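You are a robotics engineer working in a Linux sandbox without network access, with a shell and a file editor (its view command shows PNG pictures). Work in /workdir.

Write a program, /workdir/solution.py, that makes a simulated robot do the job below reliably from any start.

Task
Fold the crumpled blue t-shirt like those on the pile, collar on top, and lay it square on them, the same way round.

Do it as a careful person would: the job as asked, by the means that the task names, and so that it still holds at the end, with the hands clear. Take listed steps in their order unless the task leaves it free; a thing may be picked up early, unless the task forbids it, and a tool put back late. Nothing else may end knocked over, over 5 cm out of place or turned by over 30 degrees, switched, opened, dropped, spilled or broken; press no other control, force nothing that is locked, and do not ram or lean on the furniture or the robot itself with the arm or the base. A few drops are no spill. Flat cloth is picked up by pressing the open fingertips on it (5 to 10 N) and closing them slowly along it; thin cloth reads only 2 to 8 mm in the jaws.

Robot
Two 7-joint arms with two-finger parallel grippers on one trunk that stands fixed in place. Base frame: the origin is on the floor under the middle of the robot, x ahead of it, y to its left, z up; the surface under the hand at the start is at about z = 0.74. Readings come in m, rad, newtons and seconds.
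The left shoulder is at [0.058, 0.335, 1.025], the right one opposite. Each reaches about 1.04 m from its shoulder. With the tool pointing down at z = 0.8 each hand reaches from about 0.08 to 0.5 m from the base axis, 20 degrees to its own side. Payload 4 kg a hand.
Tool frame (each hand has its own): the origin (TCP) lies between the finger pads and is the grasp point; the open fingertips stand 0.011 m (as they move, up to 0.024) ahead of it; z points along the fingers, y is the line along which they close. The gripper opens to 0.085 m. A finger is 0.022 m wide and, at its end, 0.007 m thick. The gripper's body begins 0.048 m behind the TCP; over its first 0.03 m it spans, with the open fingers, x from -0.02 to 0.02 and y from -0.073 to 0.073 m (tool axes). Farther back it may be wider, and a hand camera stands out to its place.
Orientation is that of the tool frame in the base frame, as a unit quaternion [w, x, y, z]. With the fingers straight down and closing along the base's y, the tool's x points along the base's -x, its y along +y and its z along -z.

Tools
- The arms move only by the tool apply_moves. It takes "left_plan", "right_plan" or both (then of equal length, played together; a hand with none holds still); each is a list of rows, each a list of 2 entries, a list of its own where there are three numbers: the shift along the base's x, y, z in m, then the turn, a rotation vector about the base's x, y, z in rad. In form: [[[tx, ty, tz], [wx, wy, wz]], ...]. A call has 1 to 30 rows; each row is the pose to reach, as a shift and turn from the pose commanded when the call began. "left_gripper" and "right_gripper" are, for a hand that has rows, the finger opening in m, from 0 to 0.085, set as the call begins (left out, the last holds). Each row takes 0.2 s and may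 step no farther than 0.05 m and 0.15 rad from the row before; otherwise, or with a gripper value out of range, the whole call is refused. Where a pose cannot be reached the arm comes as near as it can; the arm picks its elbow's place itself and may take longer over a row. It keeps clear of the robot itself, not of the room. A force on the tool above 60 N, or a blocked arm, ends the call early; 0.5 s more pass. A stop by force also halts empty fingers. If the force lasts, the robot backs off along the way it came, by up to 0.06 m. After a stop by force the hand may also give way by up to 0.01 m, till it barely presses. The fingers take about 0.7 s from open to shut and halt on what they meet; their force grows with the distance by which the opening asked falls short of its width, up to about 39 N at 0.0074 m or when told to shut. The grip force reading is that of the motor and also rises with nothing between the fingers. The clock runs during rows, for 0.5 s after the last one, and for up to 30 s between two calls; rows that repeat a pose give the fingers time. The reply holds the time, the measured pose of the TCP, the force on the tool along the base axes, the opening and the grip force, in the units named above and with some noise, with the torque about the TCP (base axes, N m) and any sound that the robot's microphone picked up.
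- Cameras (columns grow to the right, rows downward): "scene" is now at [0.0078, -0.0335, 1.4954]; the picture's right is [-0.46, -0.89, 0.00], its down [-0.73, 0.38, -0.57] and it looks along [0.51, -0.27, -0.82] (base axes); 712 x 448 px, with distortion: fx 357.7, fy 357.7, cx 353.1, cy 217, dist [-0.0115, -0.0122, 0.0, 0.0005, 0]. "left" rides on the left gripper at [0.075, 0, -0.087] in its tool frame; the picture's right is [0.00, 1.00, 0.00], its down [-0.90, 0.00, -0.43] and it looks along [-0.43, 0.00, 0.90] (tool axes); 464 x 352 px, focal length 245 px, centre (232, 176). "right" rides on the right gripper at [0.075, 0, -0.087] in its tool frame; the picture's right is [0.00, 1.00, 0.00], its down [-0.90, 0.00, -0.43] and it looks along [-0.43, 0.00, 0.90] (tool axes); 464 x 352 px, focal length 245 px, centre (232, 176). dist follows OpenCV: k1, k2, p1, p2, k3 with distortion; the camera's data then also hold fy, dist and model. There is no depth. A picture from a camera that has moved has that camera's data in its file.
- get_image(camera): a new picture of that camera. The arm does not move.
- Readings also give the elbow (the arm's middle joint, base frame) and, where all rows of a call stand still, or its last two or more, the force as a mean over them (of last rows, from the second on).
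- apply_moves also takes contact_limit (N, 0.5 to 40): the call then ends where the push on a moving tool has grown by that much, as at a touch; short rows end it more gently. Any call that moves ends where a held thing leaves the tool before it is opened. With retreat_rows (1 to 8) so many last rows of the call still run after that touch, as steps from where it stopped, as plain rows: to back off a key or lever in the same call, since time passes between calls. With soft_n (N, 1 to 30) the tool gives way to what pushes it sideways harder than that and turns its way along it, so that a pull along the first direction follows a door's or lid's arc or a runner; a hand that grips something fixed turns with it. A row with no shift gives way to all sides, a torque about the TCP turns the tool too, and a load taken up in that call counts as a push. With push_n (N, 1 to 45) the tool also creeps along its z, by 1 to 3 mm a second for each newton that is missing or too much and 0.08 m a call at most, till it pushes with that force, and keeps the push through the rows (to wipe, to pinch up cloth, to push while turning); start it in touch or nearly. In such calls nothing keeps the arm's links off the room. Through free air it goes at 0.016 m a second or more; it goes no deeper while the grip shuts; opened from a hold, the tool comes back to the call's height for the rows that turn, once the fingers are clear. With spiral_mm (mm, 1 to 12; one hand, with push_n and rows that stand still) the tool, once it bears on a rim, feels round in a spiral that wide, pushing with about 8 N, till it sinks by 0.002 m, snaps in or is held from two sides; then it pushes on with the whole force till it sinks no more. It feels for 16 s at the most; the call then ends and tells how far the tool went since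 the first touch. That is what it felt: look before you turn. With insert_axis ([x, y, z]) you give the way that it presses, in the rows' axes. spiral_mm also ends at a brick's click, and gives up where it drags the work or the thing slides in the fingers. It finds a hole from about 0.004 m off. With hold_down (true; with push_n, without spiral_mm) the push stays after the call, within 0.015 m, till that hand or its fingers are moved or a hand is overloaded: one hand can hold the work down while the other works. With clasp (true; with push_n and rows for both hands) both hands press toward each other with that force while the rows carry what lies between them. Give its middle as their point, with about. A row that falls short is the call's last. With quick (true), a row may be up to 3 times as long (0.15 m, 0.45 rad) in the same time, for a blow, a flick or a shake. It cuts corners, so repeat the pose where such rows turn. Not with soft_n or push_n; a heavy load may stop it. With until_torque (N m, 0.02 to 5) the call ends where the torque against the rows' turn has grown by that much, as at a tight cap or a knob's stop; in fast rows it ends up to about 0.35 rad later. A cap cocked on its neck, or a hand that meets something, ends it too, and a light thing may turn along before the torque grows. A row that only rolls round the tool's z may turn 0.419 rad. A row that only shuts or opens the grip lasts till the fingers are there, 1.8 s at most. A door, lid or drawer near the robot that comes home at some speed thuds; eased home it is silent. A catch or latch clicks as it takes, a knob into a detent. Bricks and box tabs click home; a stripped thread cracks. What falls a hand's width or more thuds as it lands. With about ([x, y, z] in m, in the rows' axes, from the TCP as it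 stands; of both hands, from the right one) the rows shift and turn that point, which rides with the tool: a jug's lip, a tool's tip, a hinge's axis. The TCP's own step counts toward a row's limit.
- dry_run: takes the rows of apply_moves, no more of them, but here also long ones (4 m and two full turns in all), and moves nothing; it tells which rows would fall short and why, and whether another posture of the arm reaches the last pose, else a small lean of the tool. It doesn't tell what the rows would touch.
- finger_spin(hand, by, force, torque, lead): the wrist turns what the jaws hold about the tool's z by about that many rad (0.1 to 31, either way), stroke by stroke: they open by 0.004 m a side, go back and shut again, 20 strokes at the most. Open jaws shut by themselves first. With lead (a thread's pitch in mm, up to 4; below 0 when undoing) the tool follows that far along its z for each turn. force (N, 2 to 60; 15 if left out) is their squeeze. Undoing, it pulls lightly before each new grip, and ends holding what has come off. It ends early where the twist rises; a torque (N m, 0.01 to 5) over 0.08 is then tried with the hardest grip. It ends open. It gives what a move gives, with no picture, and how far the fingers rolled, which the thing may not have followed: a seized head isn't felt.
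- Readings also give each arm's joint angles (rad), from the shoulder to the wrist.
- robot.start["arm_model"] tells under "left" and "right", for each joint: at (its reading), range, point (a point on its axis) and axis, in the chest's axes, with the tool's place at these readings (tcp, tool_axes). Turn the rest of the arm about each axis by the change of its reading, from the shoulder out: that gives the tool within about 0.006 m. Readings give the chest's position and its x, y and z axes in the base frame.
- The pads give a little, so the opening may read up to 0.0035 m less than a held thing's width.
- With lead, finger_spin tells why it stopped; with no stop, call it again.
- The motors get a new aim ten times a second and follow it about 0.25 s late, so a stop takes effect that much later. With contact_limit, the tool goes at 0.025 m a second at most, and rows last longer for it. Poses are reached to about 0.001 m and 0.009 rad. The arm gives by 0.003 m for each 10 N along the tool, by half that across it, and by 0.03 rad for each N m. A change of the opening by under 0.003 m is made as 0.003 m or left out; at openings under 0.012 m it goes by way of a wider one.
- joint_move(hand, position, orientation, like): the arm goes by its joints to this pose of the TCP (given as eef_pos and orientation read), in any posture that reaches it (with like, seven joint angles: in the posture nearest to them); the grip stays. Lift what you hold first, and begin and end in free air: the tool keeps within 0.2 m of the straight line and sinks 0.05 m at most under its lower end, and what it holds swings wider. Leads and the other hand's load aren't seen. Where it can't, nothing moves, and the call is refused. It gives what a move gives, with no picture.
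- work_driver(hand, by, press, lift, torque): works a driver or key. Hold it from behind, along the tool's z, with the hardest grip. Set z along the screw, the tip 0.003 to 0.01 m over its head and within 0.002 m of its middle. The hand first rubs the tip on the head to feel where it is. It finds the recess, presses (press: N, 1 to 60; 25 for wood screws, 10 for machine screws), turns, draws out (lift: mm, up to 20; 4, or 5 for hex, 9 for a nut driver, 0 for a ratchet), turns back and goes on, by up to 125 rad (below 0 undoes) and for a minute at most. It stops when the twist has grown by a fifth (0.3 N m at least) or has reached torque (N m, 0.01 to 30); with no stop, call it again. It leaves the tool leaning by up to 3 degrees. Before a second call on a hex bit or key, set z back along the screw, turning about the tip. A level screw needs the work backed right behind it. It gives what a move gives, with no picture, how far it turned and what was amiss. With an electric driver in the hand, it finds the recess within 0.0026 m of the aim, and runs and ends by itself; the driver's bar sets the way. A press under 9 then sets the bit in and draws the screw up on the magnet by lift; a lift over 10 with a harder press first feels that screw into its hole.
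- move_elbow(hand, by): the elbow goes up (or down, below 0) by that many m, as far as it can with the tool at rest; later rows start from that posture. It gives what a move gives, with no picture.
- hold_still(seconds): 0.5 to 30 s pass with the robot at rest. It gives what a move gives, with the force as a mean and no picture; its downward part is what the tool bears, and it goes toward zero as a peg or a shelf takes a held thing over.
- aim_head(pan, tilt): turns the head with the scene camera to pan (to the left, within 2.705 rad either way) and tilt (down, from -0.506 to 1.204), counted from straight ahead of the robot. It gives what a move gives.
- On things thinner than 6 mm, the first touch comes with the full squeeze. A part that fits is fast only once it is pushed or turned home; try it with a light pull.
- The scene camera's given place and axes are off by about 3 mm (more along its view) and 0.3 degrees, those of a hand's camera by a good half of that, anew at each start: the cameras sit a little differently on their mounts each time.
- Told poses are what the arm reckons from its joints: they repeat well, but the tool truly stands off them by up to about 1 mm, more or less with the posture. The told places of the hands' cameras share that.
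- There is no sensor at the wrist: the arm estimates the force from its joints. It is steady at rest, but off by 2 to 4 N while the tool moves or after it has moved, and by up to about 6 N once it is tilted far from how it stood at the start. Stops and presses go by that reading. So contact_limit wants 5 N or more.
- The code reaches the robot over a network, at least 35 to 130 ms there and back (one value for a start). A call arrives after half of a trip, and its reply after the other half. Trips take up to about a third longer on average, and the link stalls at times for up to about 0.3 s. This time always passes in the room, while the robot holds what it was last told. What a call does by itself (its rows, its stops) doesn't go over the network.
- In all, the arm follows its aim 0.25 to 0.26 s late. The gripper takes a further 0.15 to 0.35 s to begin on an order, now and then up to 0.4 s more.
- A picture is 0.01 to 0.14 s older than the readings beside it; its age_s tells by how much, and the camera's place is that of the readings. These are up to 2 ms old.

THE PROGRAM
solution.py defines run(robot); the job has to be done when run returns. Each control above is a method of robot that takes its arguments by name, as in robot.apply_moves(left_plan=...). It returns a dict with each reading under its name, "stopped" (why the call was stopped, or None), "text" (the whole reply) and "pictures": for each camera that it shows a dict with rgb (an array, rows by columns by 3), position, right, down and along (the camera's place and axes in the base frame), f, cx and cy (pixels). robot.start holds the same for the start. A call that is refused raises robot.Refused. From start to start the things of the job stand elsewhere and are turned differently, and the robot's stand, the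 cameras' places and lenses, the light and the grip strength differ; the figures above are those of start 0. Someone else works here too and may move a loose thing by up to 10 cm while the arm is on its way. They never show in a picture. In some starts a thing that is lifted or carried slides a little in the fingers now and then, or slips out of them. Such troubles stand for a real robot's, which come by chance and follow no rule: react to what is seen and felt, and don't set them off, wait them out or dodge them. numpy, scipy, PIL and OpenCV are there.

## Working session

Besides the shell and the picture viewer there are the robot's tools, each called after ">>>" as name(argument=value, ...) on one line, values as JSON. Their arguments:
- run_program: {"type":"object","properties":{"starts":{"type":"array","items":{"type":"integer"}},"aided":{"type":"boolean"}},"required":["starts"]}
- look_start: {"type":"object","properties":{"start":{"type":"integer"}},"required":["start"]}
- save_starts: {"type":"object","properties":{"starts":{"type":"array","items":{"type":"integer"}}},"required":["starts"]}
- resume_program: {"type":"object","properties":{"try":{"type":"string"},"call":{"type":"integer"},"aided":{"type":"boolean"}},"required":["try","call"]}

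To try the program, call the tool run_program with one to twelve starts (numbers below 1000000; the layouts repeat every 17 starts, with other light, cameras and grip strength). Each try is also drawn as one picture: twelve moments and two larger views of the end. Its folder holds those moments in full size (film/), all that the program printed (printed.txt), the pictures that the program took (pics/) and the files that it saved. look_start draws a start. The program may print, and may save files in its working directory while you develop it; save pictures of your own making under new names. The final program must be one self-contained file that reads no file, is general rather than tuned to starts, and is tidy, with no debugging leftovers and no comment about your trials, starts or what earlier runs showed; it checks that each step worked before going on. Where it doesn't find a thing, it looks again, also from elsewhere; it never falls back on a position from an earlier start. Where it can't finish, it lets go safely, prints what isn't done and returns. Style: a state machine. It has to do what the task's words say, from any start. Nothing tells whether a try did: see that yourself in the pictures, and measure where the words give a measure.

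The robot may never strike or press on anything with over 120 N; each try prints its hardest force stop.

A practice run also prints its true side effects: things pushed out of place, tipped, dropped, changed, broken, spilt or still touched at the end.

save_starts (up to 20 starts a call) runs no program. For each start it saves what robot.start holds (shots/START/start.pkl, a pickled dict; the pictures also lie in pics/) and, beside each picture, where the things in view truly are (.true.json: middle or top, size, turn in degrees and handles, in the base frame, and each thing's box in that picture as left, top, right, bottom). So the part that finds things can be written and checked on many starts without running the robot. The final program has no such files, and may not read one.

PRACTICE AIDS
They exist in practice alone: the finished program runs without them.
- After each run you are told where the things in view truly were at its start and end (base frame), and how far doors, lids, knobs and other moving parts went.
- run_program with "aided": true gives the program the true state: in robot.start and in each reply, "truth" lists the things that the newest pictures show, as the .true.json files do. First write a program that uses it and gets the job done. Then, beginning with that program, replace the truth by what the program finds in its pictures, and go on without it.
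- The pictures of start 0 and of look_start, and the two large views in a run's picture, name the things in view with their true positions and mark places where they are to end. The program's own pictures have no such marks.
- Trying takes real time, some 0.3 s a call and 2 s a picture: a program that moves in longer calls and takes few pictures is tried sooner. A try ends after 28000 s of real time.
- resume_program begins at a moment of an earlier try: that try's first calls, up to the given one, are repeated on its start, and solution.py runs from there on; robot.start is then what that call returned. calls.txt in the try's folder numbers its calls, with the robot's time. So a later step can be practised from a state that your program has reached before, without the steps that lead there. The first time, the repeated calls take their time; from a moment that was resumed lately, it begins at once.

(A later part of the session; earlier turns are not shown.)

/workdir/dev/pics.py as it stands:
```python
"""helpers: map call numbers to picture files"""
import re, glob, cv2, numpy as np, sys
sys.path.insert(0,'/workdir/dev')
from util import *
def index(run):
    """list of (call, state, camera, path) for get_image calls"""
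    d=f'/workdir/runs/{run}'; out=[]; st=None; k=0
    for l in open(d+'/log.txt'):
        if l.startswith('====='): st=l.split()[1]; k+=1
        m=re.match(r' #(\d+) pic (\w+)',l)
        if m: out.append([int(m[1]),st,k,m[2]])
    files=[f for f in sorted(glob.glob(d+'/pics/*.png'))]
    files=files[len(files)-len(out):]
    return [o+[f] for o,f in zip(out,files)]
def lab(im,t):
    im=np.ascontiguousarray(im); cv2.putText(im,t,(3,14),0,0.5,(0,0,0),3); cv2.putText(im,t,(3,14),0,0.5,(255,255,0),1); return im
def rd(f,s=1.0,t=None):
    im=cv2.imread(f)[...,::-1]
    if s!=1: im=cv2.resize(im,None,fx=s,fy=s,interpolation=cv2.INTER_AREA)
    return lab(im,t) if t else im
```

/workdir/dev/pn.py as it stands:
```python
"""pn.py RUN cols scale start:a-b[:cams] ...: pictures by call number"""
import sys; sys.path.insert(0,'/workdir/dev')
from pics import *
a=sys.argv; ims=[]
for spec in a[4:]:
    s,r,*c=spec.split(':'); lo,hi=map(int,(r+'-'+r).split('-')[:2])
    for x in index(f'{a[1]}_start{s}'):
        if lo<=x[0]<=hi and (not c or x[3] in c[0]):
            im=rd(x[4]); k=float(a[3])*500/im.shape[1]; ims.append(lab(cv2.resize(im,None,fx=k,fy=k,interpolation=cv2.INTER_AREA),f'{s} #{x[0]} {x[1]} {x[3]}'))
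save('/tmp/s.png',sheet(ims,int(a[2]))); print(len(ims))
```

View /tmp/s.png

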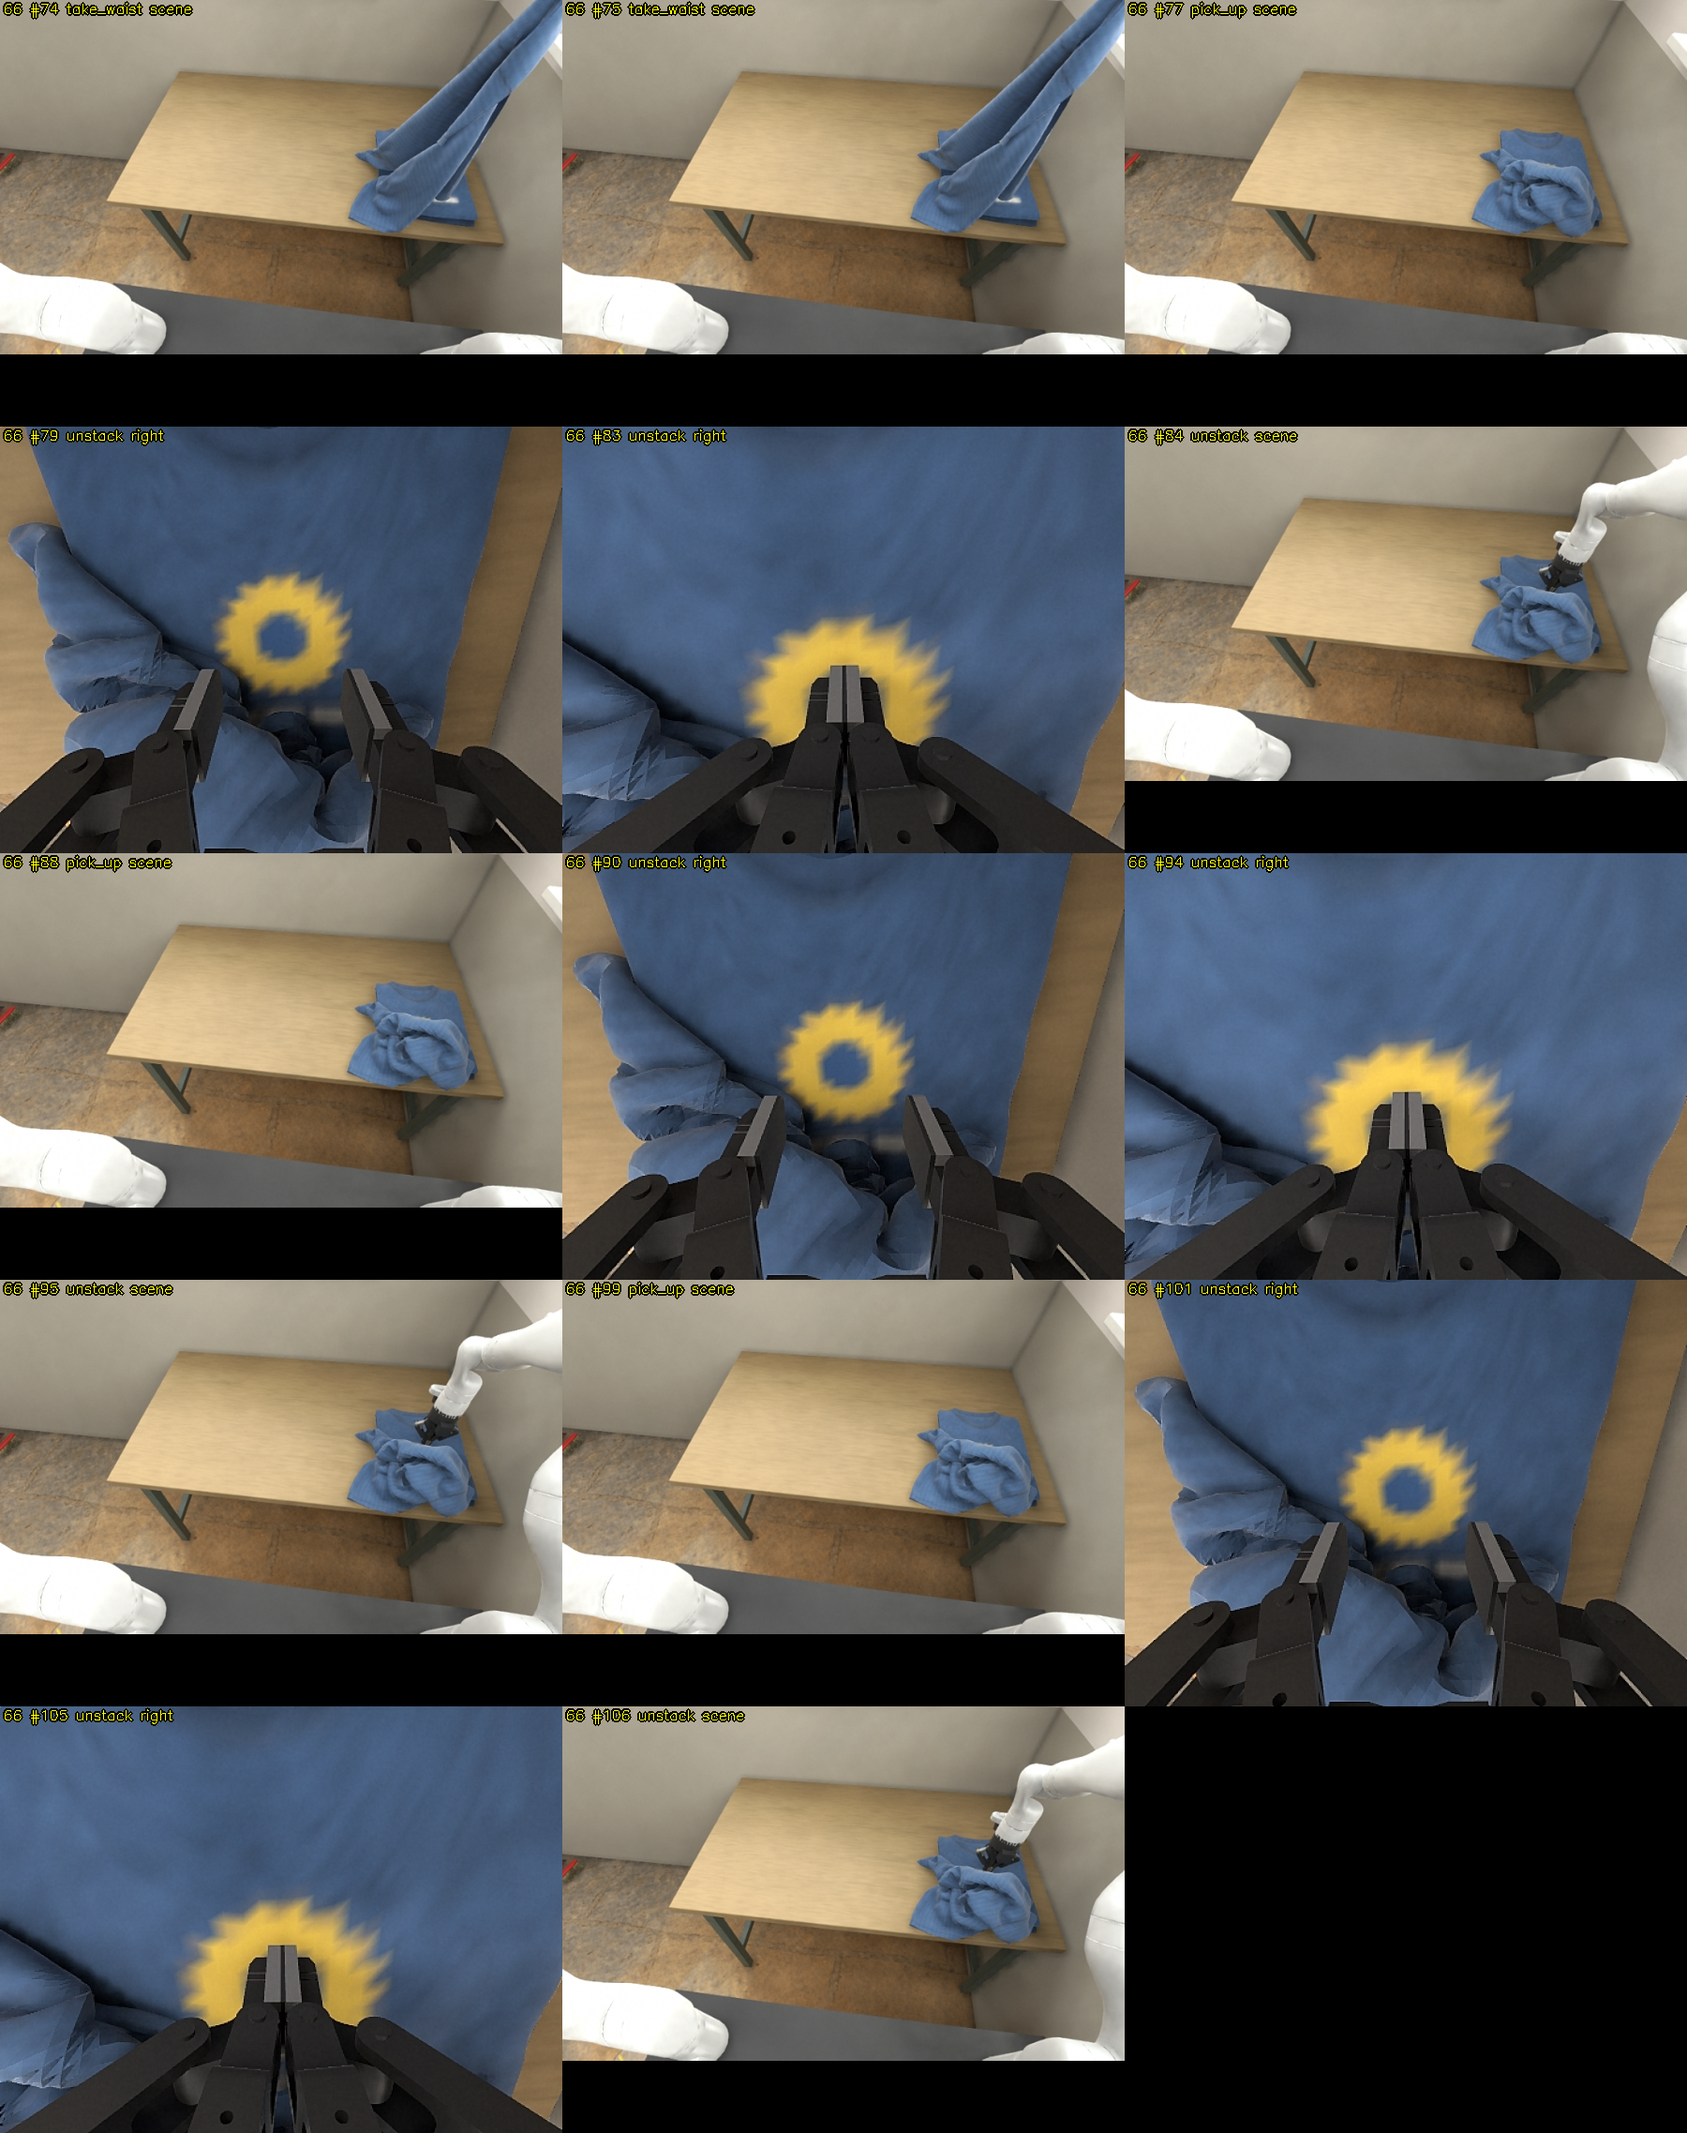

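```bash
cd /workdir && grep -n -E "=====|SETBACK" runs/016_start53/log.txt | head -60; python dev/pn.py 016 4 0.9 66:64-68
```

```text
2:===== survey call 0.0 wall 0.0349
18:===== pick_up call 14.0 wall 40.3598
27:===== raise_shirt call 20.0 wall 190.522
31:===== take_lowest call 23.0 wall 510.9577
49:SETBACK stopped in row 16 (right hand): the arm was blocked; the commanded pose is now the measured one
51:===== recover call 37.0 wall 1111.5217
54:===== raise_shirt call 39.0 wall 1226.9795
57:===== take_lowest call 41.0 wall 1353.2679
72:===== take_lowest call 53.0 wall 1710.6162
84:===== spread call 62.0 wall 1897.1908
101:SETBACK the fingers caught no cloth
103:===== spread call 77.0 wall 2310.9933
125:===== lay_by_sleeves call 96.0 wall 2456.1864
141:===== take_waist call 110.0 wall 2663.8821
144:SETBACK the hem does not lie on the table
146:===== recover call 112.0 wall 2667.8422
148:===== return_pile call 113.0 wall 2669.6504
149:===== pick_up call 113.0 wall 2669.6508
158:===== raise_shirt call 119.0 wall 2767.8104
161:===== take_lowest call 121.0 wall 2890.567
176:===== take_lowest call 133.0 wall 3152.4008
186:===== spread call 140.0 wall 3213.5217
203:===== lay_by_sleeves call 154.0 wall 3522.9432
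217:===== take_waist call 167.0 wall 3684.9014
229:===== fold_in_half call 177.0 wall 3781.4207
244:===== fetch_pile call 190.0 wall 3967.4522
252:===== take_crease call 196.0 wall 3983.2756
264:SETBACK the fingers caught the upper layer only
266:===== take_crease call 207.0 wall 4082.0728
283:===== stack call 222.0 wall 4244.4311
302:===== check_stack call 238.0 wall 4799.1959
312:===== return_pile call 246.0 wall 4823.3392
4
```

View /tmp/s.png

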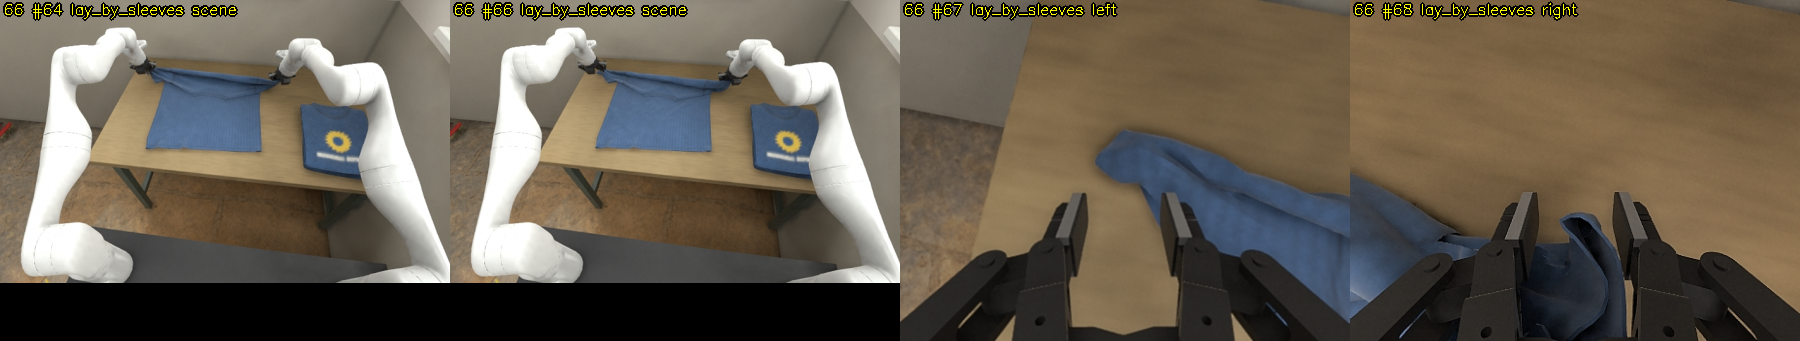

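```bash
cd /workdir && python dev/pn.py 016 4 0.9 53:62-112; sed -n 84,145p runs/016_start53/log.txt | cut -c1-200
```

```text
21
===== spread call 62.0 wall 1897.1908
 #63 apply_moves l24,r24 real 139 t=117.5 | [0.27 0.66 0.55] F[1.1, -3.5, -1.8] w0.0036 e0.35 | [ 0.27  -0.012  0.551] F[1.1, 3.7, -0.9] w0.0036 e-0.33 
 #64 pic scene {'centre': [0.25, 0.295, 1.187], 'top_z': 1.347, 'corners': [[0.297, 0.696, 1.251], [0.283, 0.687, 1.261], [0.24, -0.038, 1.309], [0.258, -0.041, 1.319]], 'own_corners': [[0.305, 0.686,
 #65 apply_moves l15,r15 real 74 t=122.1 | [0.8   0.646 0.11 ] F[-0.7, -2.4, -1.6] w0.0036 e0.53 | [0.8   0.002 0.11 ] F[-0.3, 0.6, -0.8] w0.0036 e-0.21 
 #66 pic scene {'centre': [0.691, 0.308, 0.786], 'top_z': 0.906, 'corners': [[0.83, 0.016, 0.875], [0.834, 0.661, 0.81], [0.457, 0.516, 0.742], [0.601, 0.056, 0.742]], 'own_corners': [[0.833, 0.637, 0
print area 0.0
sleeve fit <[1.089 0.556] -141.3 []> 0.8025 face up 0.0
 #67 apply_moves l1 real 41 t=124.6 | [0.8   0.646 0.11 ] F[-0.3, -1.4, -0.7] w0.0396 e0.53 | [0.8   0.002 0.11 ] F[-0.2, 0.2, -0.9] w0.0036 e-0.21 
 #68 pic scene {'centre': [0.698, 0.3, 0.775], 'top_z': 0.906, 'corners': [[0.83, 0.016, 0.875], [0.85, 0.633, 0.816], [0.469, 0.52, 0.742], [0.598, 0.055, 0.742]], 'own_corners': [[0.853, 0.609, 0.81
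 #69 pic left  
 #70 apply_moves l4 real 23 t=126.2 | [0.8   0.646 0.229] F[-0.3, -2.4, -2.3] w0.0396 e0.52 | [0.8   0.002 0.11 ] F[0.1, 0.1, -0.8] w0.0036 e-0.21 
 #71 apply_moves l8 real 51 t=128.8 | [0.485 0.493 0.084] F[0.1, -0.6, -0.2] w0.0497 e0.56 | [0.8   0.002 0.11 ] F[0.8, -0.3, -0.1] w0.0036 e-0.21 
 #72 pic left  
 #73 apply_moves l3 real 19 t=130.1 | [0.484 0.492 0.002] F[0.0, -1.9, 0.0] w0.0497 e0.58 | [0.8   0.002 0.11 ] F[1.1, 0.2, -0.2] w0.0036 e-0.21 
 #74 apply_moves l2 real 17 t=131.1 | [ 0.485  0.493 -0.001] F[-0.9, -1.7, 5.6] w0.05 e0.57 | [0.8   0.002 0.11 ] F[1.1, 0.3, -0.1] w0.0036 e-0.21 
 #75 apply_moves l1 real 27 t=132.6 | [0.487 0.494 0.002] F[1.6, 0.3, 7.3] w0.0 e0.58 | [0.8   0.002 0.11 ] F[1.0, 0.2, 0.0] w0.0036 e-0.21 
 #76 pic left  
SETBACK the fingers caught no cloth
 #77 pic scene {'centre': [0.708, 0.295, 0.764], 'top_z': 0.906, 'corners': [[0.83, 0.015, 0.875], [0.766, 0.627, 0.742], [0.508, 0.528, 0.742], [0.604, 0.061, 0.742]], 'own_corners': [[0.735, 0.653, 
===== spread call 77.0 wall 2310.9933
 #78 apply_moves l1,r1 real 33 t=134.7 | [0.487 0.494 0.002] F[-0.6, -1.4, -1.8] w0.0605 e0.58 | [0.8   0.001 0.11 ] F[1.2, -0.7, -0.2] w0.0608 e-0.21 
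 #79 apply_moves l3,r3 real 14 t=136.7 | [0.485 0.493 0.097] F[0.4, -0.6, 0.4] w0.0605 e0.56 | [0.8   0.002 0.209] F[-0.5, -0.1, -2.4] w0.0608 e-0.20 
 #80 joint_move  real 3 t=139.7 | [0.558 0.329 0.619] F[1.7, -1.2, -3.1] w0.0605 e0.33 | [0.8   0.002 0.209] F[0.1, 0.4, -2.1] w0.0608 e-0.20 
 #81 apply_moves r6 real 3 t=142.0 | [0.558 0.329 0.619] F[1.3, -1.7, -2.5] w0.0605 e0.33 | [ 0.592 -0.094  0.361] F[1.3, -0.2, 0.9] w0.0608 e-0.32 
 #82 joint_move  real 2 t=144.6 | [0.558 0.329 0.619] F[1.2, -1.8, -1.9] w0.0605 e0.33 | [ 0.558 -0.328  0.62 ] F[-0.5, -0.9, -0.5] w0.0608 e-0.34 
 #83 apply_moves l19,r19 real 5 t=149.7 | [0.27  0.632 0.55 ] F[0.8, -1.8, -0.9] w0.0605 e0.34 | [0.27  0.016 0.55 ] F[2.1, -0.9, 0.6] w0.0608 e-0.32 
 #84 pic scene {'centre': [0.713, 0.293, 0.749], 'top_z': 0.779, 'corners': [[0.81, -0.097, 0.747], [0.766, 0.627, 0.742], [0.52, 0.538, 0.743], [0.604, 0.06, 0.742]], 'own_corners': [[0.735, 0.652, 0
 #85 apply_moves l15,r15 real 4 t=154.1 | [0.8   0.619 0.111] F[0.3, -1.2, -2.9] w0.0605 e0.45 | [0.799 0.029 0.11 ] F[-0.3, -0.4, 0.0] w0.0608 e-0.19 
 #86 pic scene {'centre': [0.713, 0.293, 0.749], 'top_z': 0.779, 'corners': [[0.81, -0.097, 0.747], [0.766, 0.627, 0.742], [0.52, 0.538, 0.743], [0.604, 0.06, 0.742]], 'own_corners': [[0.735, 0.652, 0
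print area 0.0
sleeve fit <[1.152 0.492] -149.2 []> 0.7225 face up 0.0
 #87 apply_moves l1 real 1 t=155.7 | [0.8   0.619 0.111] F[0.3, -1.2, -2.9] w0.0403 e0.45 | [0.799 0.029 0.11 ] F[-0.3, -0.4, -0.1] w0.0608 e-0.19 
 #88 pic scene {'centre': [0.713, 0.293, 0.749], 'top_z': 0.779, 'corners': [[0.81, -0.097, 0.747], [0.766, 0.627, 0.742], [0.52, 0.538, 0.743], [0.604, 0.06, 0.742]], 'own_corners': [[0.735, 0.652, 0
 #89 pic left  
 #90 apply_moves l4 real 1 t=157.2 | [0.8   0.618 0.229] F[1.3, -1.4, -2.4] w0.0403 e0.42 | [0.799 0.03  0.11 ] F[0.2, -0.1, -0.5] w0.0608 e-0.19 
 #91 apply_moves l8 real 3 t=159.6 | [0.546 0.513 0.083] F[0.6, -0.4, -0.7] w0.0504 e0.45 | [0.799 0.03  0.11 ] F[0.7, 0.8, -0.7] w0.0608 e-0.19 
 #92 pic left  
 #93 apply_moves l3 real 5 t=160.8 | [0.545 0.512 0.002] F[-0.1, -1.1, 0.3] w0.0504 e0.46 | [0.799 0.03  0.11 ] F[1.0, 1.3, -0.3] w0.0608 e-0.19 
 #94 apply_moves l2 real 13 t=161.8 | [0.546 0.513 0.   ] F[-2.1, -1.5, 6.7] w0.0508 e0.46 | [0.799 0.03  0.11 ] F[0.9, 1.3, -0.1] w0.0608 e-0.19 
 #95 apply_moves l1 real 46 t=165.1 | [0.547 0.512 0.004] F[0.8, -1.1, 6.3] w0.0043 e0.46 | [0.799 0.03  0.11 ] F[1.0, 1.4, -0.4] w0.0608 e-0.19 
 #96 pic left  
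===== lay_by_sleeves call 96.0 wall 2456.1864
 #97 apply_moves l19,r19 real 80 t=170.5 | [0.268 0.612 0.6  ] F[1.1, -1.3, -2.3] w0.0043 e0.32 | [0.27  0.036 0.605] F[3.0, -1.1, -1.0] w0.0608 e-0.34 
   miss 0.0053
 #98 hold_still  real 12 t=171.5 | [0.268 0.612 0.6  ] F[1.1, -1.2, -2.3] w0.0043 e0.32 | [0.271 0.036 0.605] F[2.6, -1.5, -1.1] w0.0608 e-0.34 
 #99 pic scene {'centre': [0.294, 0.628, 1.051], 'top_z': 1.358, 'corners': [[0.465, 0.58, 0.742], [0.205, 0.709, 1.101], [0.192, 0.566, 1.092], [0.457, 0.555, 0.742]], 'own_corners': [[0.248, 0.605, 
 #100 apply_moves l16,r16 real 65 t=175.8 | [0.82  0.613 0.04 ] F[-1.6, -1.9, -1.4] w0.004 e0.44 | [0.819 0.035 0.039] F[0.4, 0.0, -1.0] w0.0608 e-0.18 
 #101 pic scene {'centre': [0.583, 0.615, 0.762], 'top_z': 0.814, 'corners': [[0.841, 0.603, 0.777], [0.683, 0.745, 0.763], [0.341, 0.621, 0.769], [0.359, 0.514, 0.747]], 'own_corners': [[0.561, 0.631
 #102 apply_moves l1,r1 real 18 t=177.3 | [0.819 0.613 0.04 ] F[-1.2, -1.8, -0.9] w0.04 e0.44 | [0.819 0.035 0.04 ] F[0.4, 0.0, -1.1] w0.0396 e-0.18 
 #103 pic scene {'centre': [0.582, 0.614, 0.76], 'top_z': 0.813, 'corners': [[0.845, 0.601, 0.762], [0.682, 0.746, 0.763], [0.34, 0.621, 0.769], [0.359, 0.514, 0.747]], 'own_corners': [[0.559, 0.631, 
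 #104 pic left  
 #105 pic right  
 #106 apply_moves l4,r4 real 12 t=179.1 | [0.82  0.612 0.159] F[-0.7, -0.6, -1.7] w0.04 e0.42 | [0.82  0.035 0.159] F[-0.1, -0.9, 0.7] w0.0396 e-0.20 
 #107 apply_moves r7 real 2 t=181.2 | [0.82  0.612 0.159] F[-0.7, -1.2, -1.5] w0.04 e0.42 | [ 0.585 -0.08   0.361] F[2.0, -0.3, -0.5] w0.0396 e-0.31 
 #108 joint_move  real 2 t=183.1 | [0.82  0.612 0.16 ] F[-0.7, -1.3, -1.2] w0.04 e0.42 | [ 0.558 -0.328  0.62 ] F[-0.7, -2.5, -0.3] w0.0396 e-0.33 
 #109 apply_moves l6 real 2 t=185.1 | [0.606 0.534 0.359] F[1.6, -2.1, -2.0] w0.04 e0.34 | [ 0.559 -0.328  0.619] F[-0.1, -1.2, 0.7] w0.0396 e-0.33 
 #110 joint_move  real 2 t=187.8 | [0.559 0.329 0.619] F[0.4, -1.2, -0.5] w0.04 e0.33 | [ 0.559 -0.329  0.62 ] F[-1.1, -0.7, -1.2] w0.0396 e-0.33 
===== take_waist call 110.0 wall 2663.8821
 #111 pic scene {'centre': [0.582, 0.614, 0.76], 'top_z': 0.813, 'corners': [[0.845, 0.602, 0.761], [0.682, 0.746, 0.763], [0.34, 0.621, 0.769], [0.359, 0.514, 0.747]], 'own_corners': [[0.559, 0.631, 
HEM <[0.336 0.746] 7.1 []> 0.51 None [0.3675, 0.5225]
SETBACK the hem does not lie on the table
 #112 pic scene {'centre': [0.582, 0.614, 0.76], 'top_z': 0.813, 'corners': [[0.845, 0.602, 0.761], [0.682, 0.746, 0.763], [0.34, 0.621, 0.769], [0.359, 0.514, 0.747]], 'own_corners': [[0.559, 0.631, 
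```

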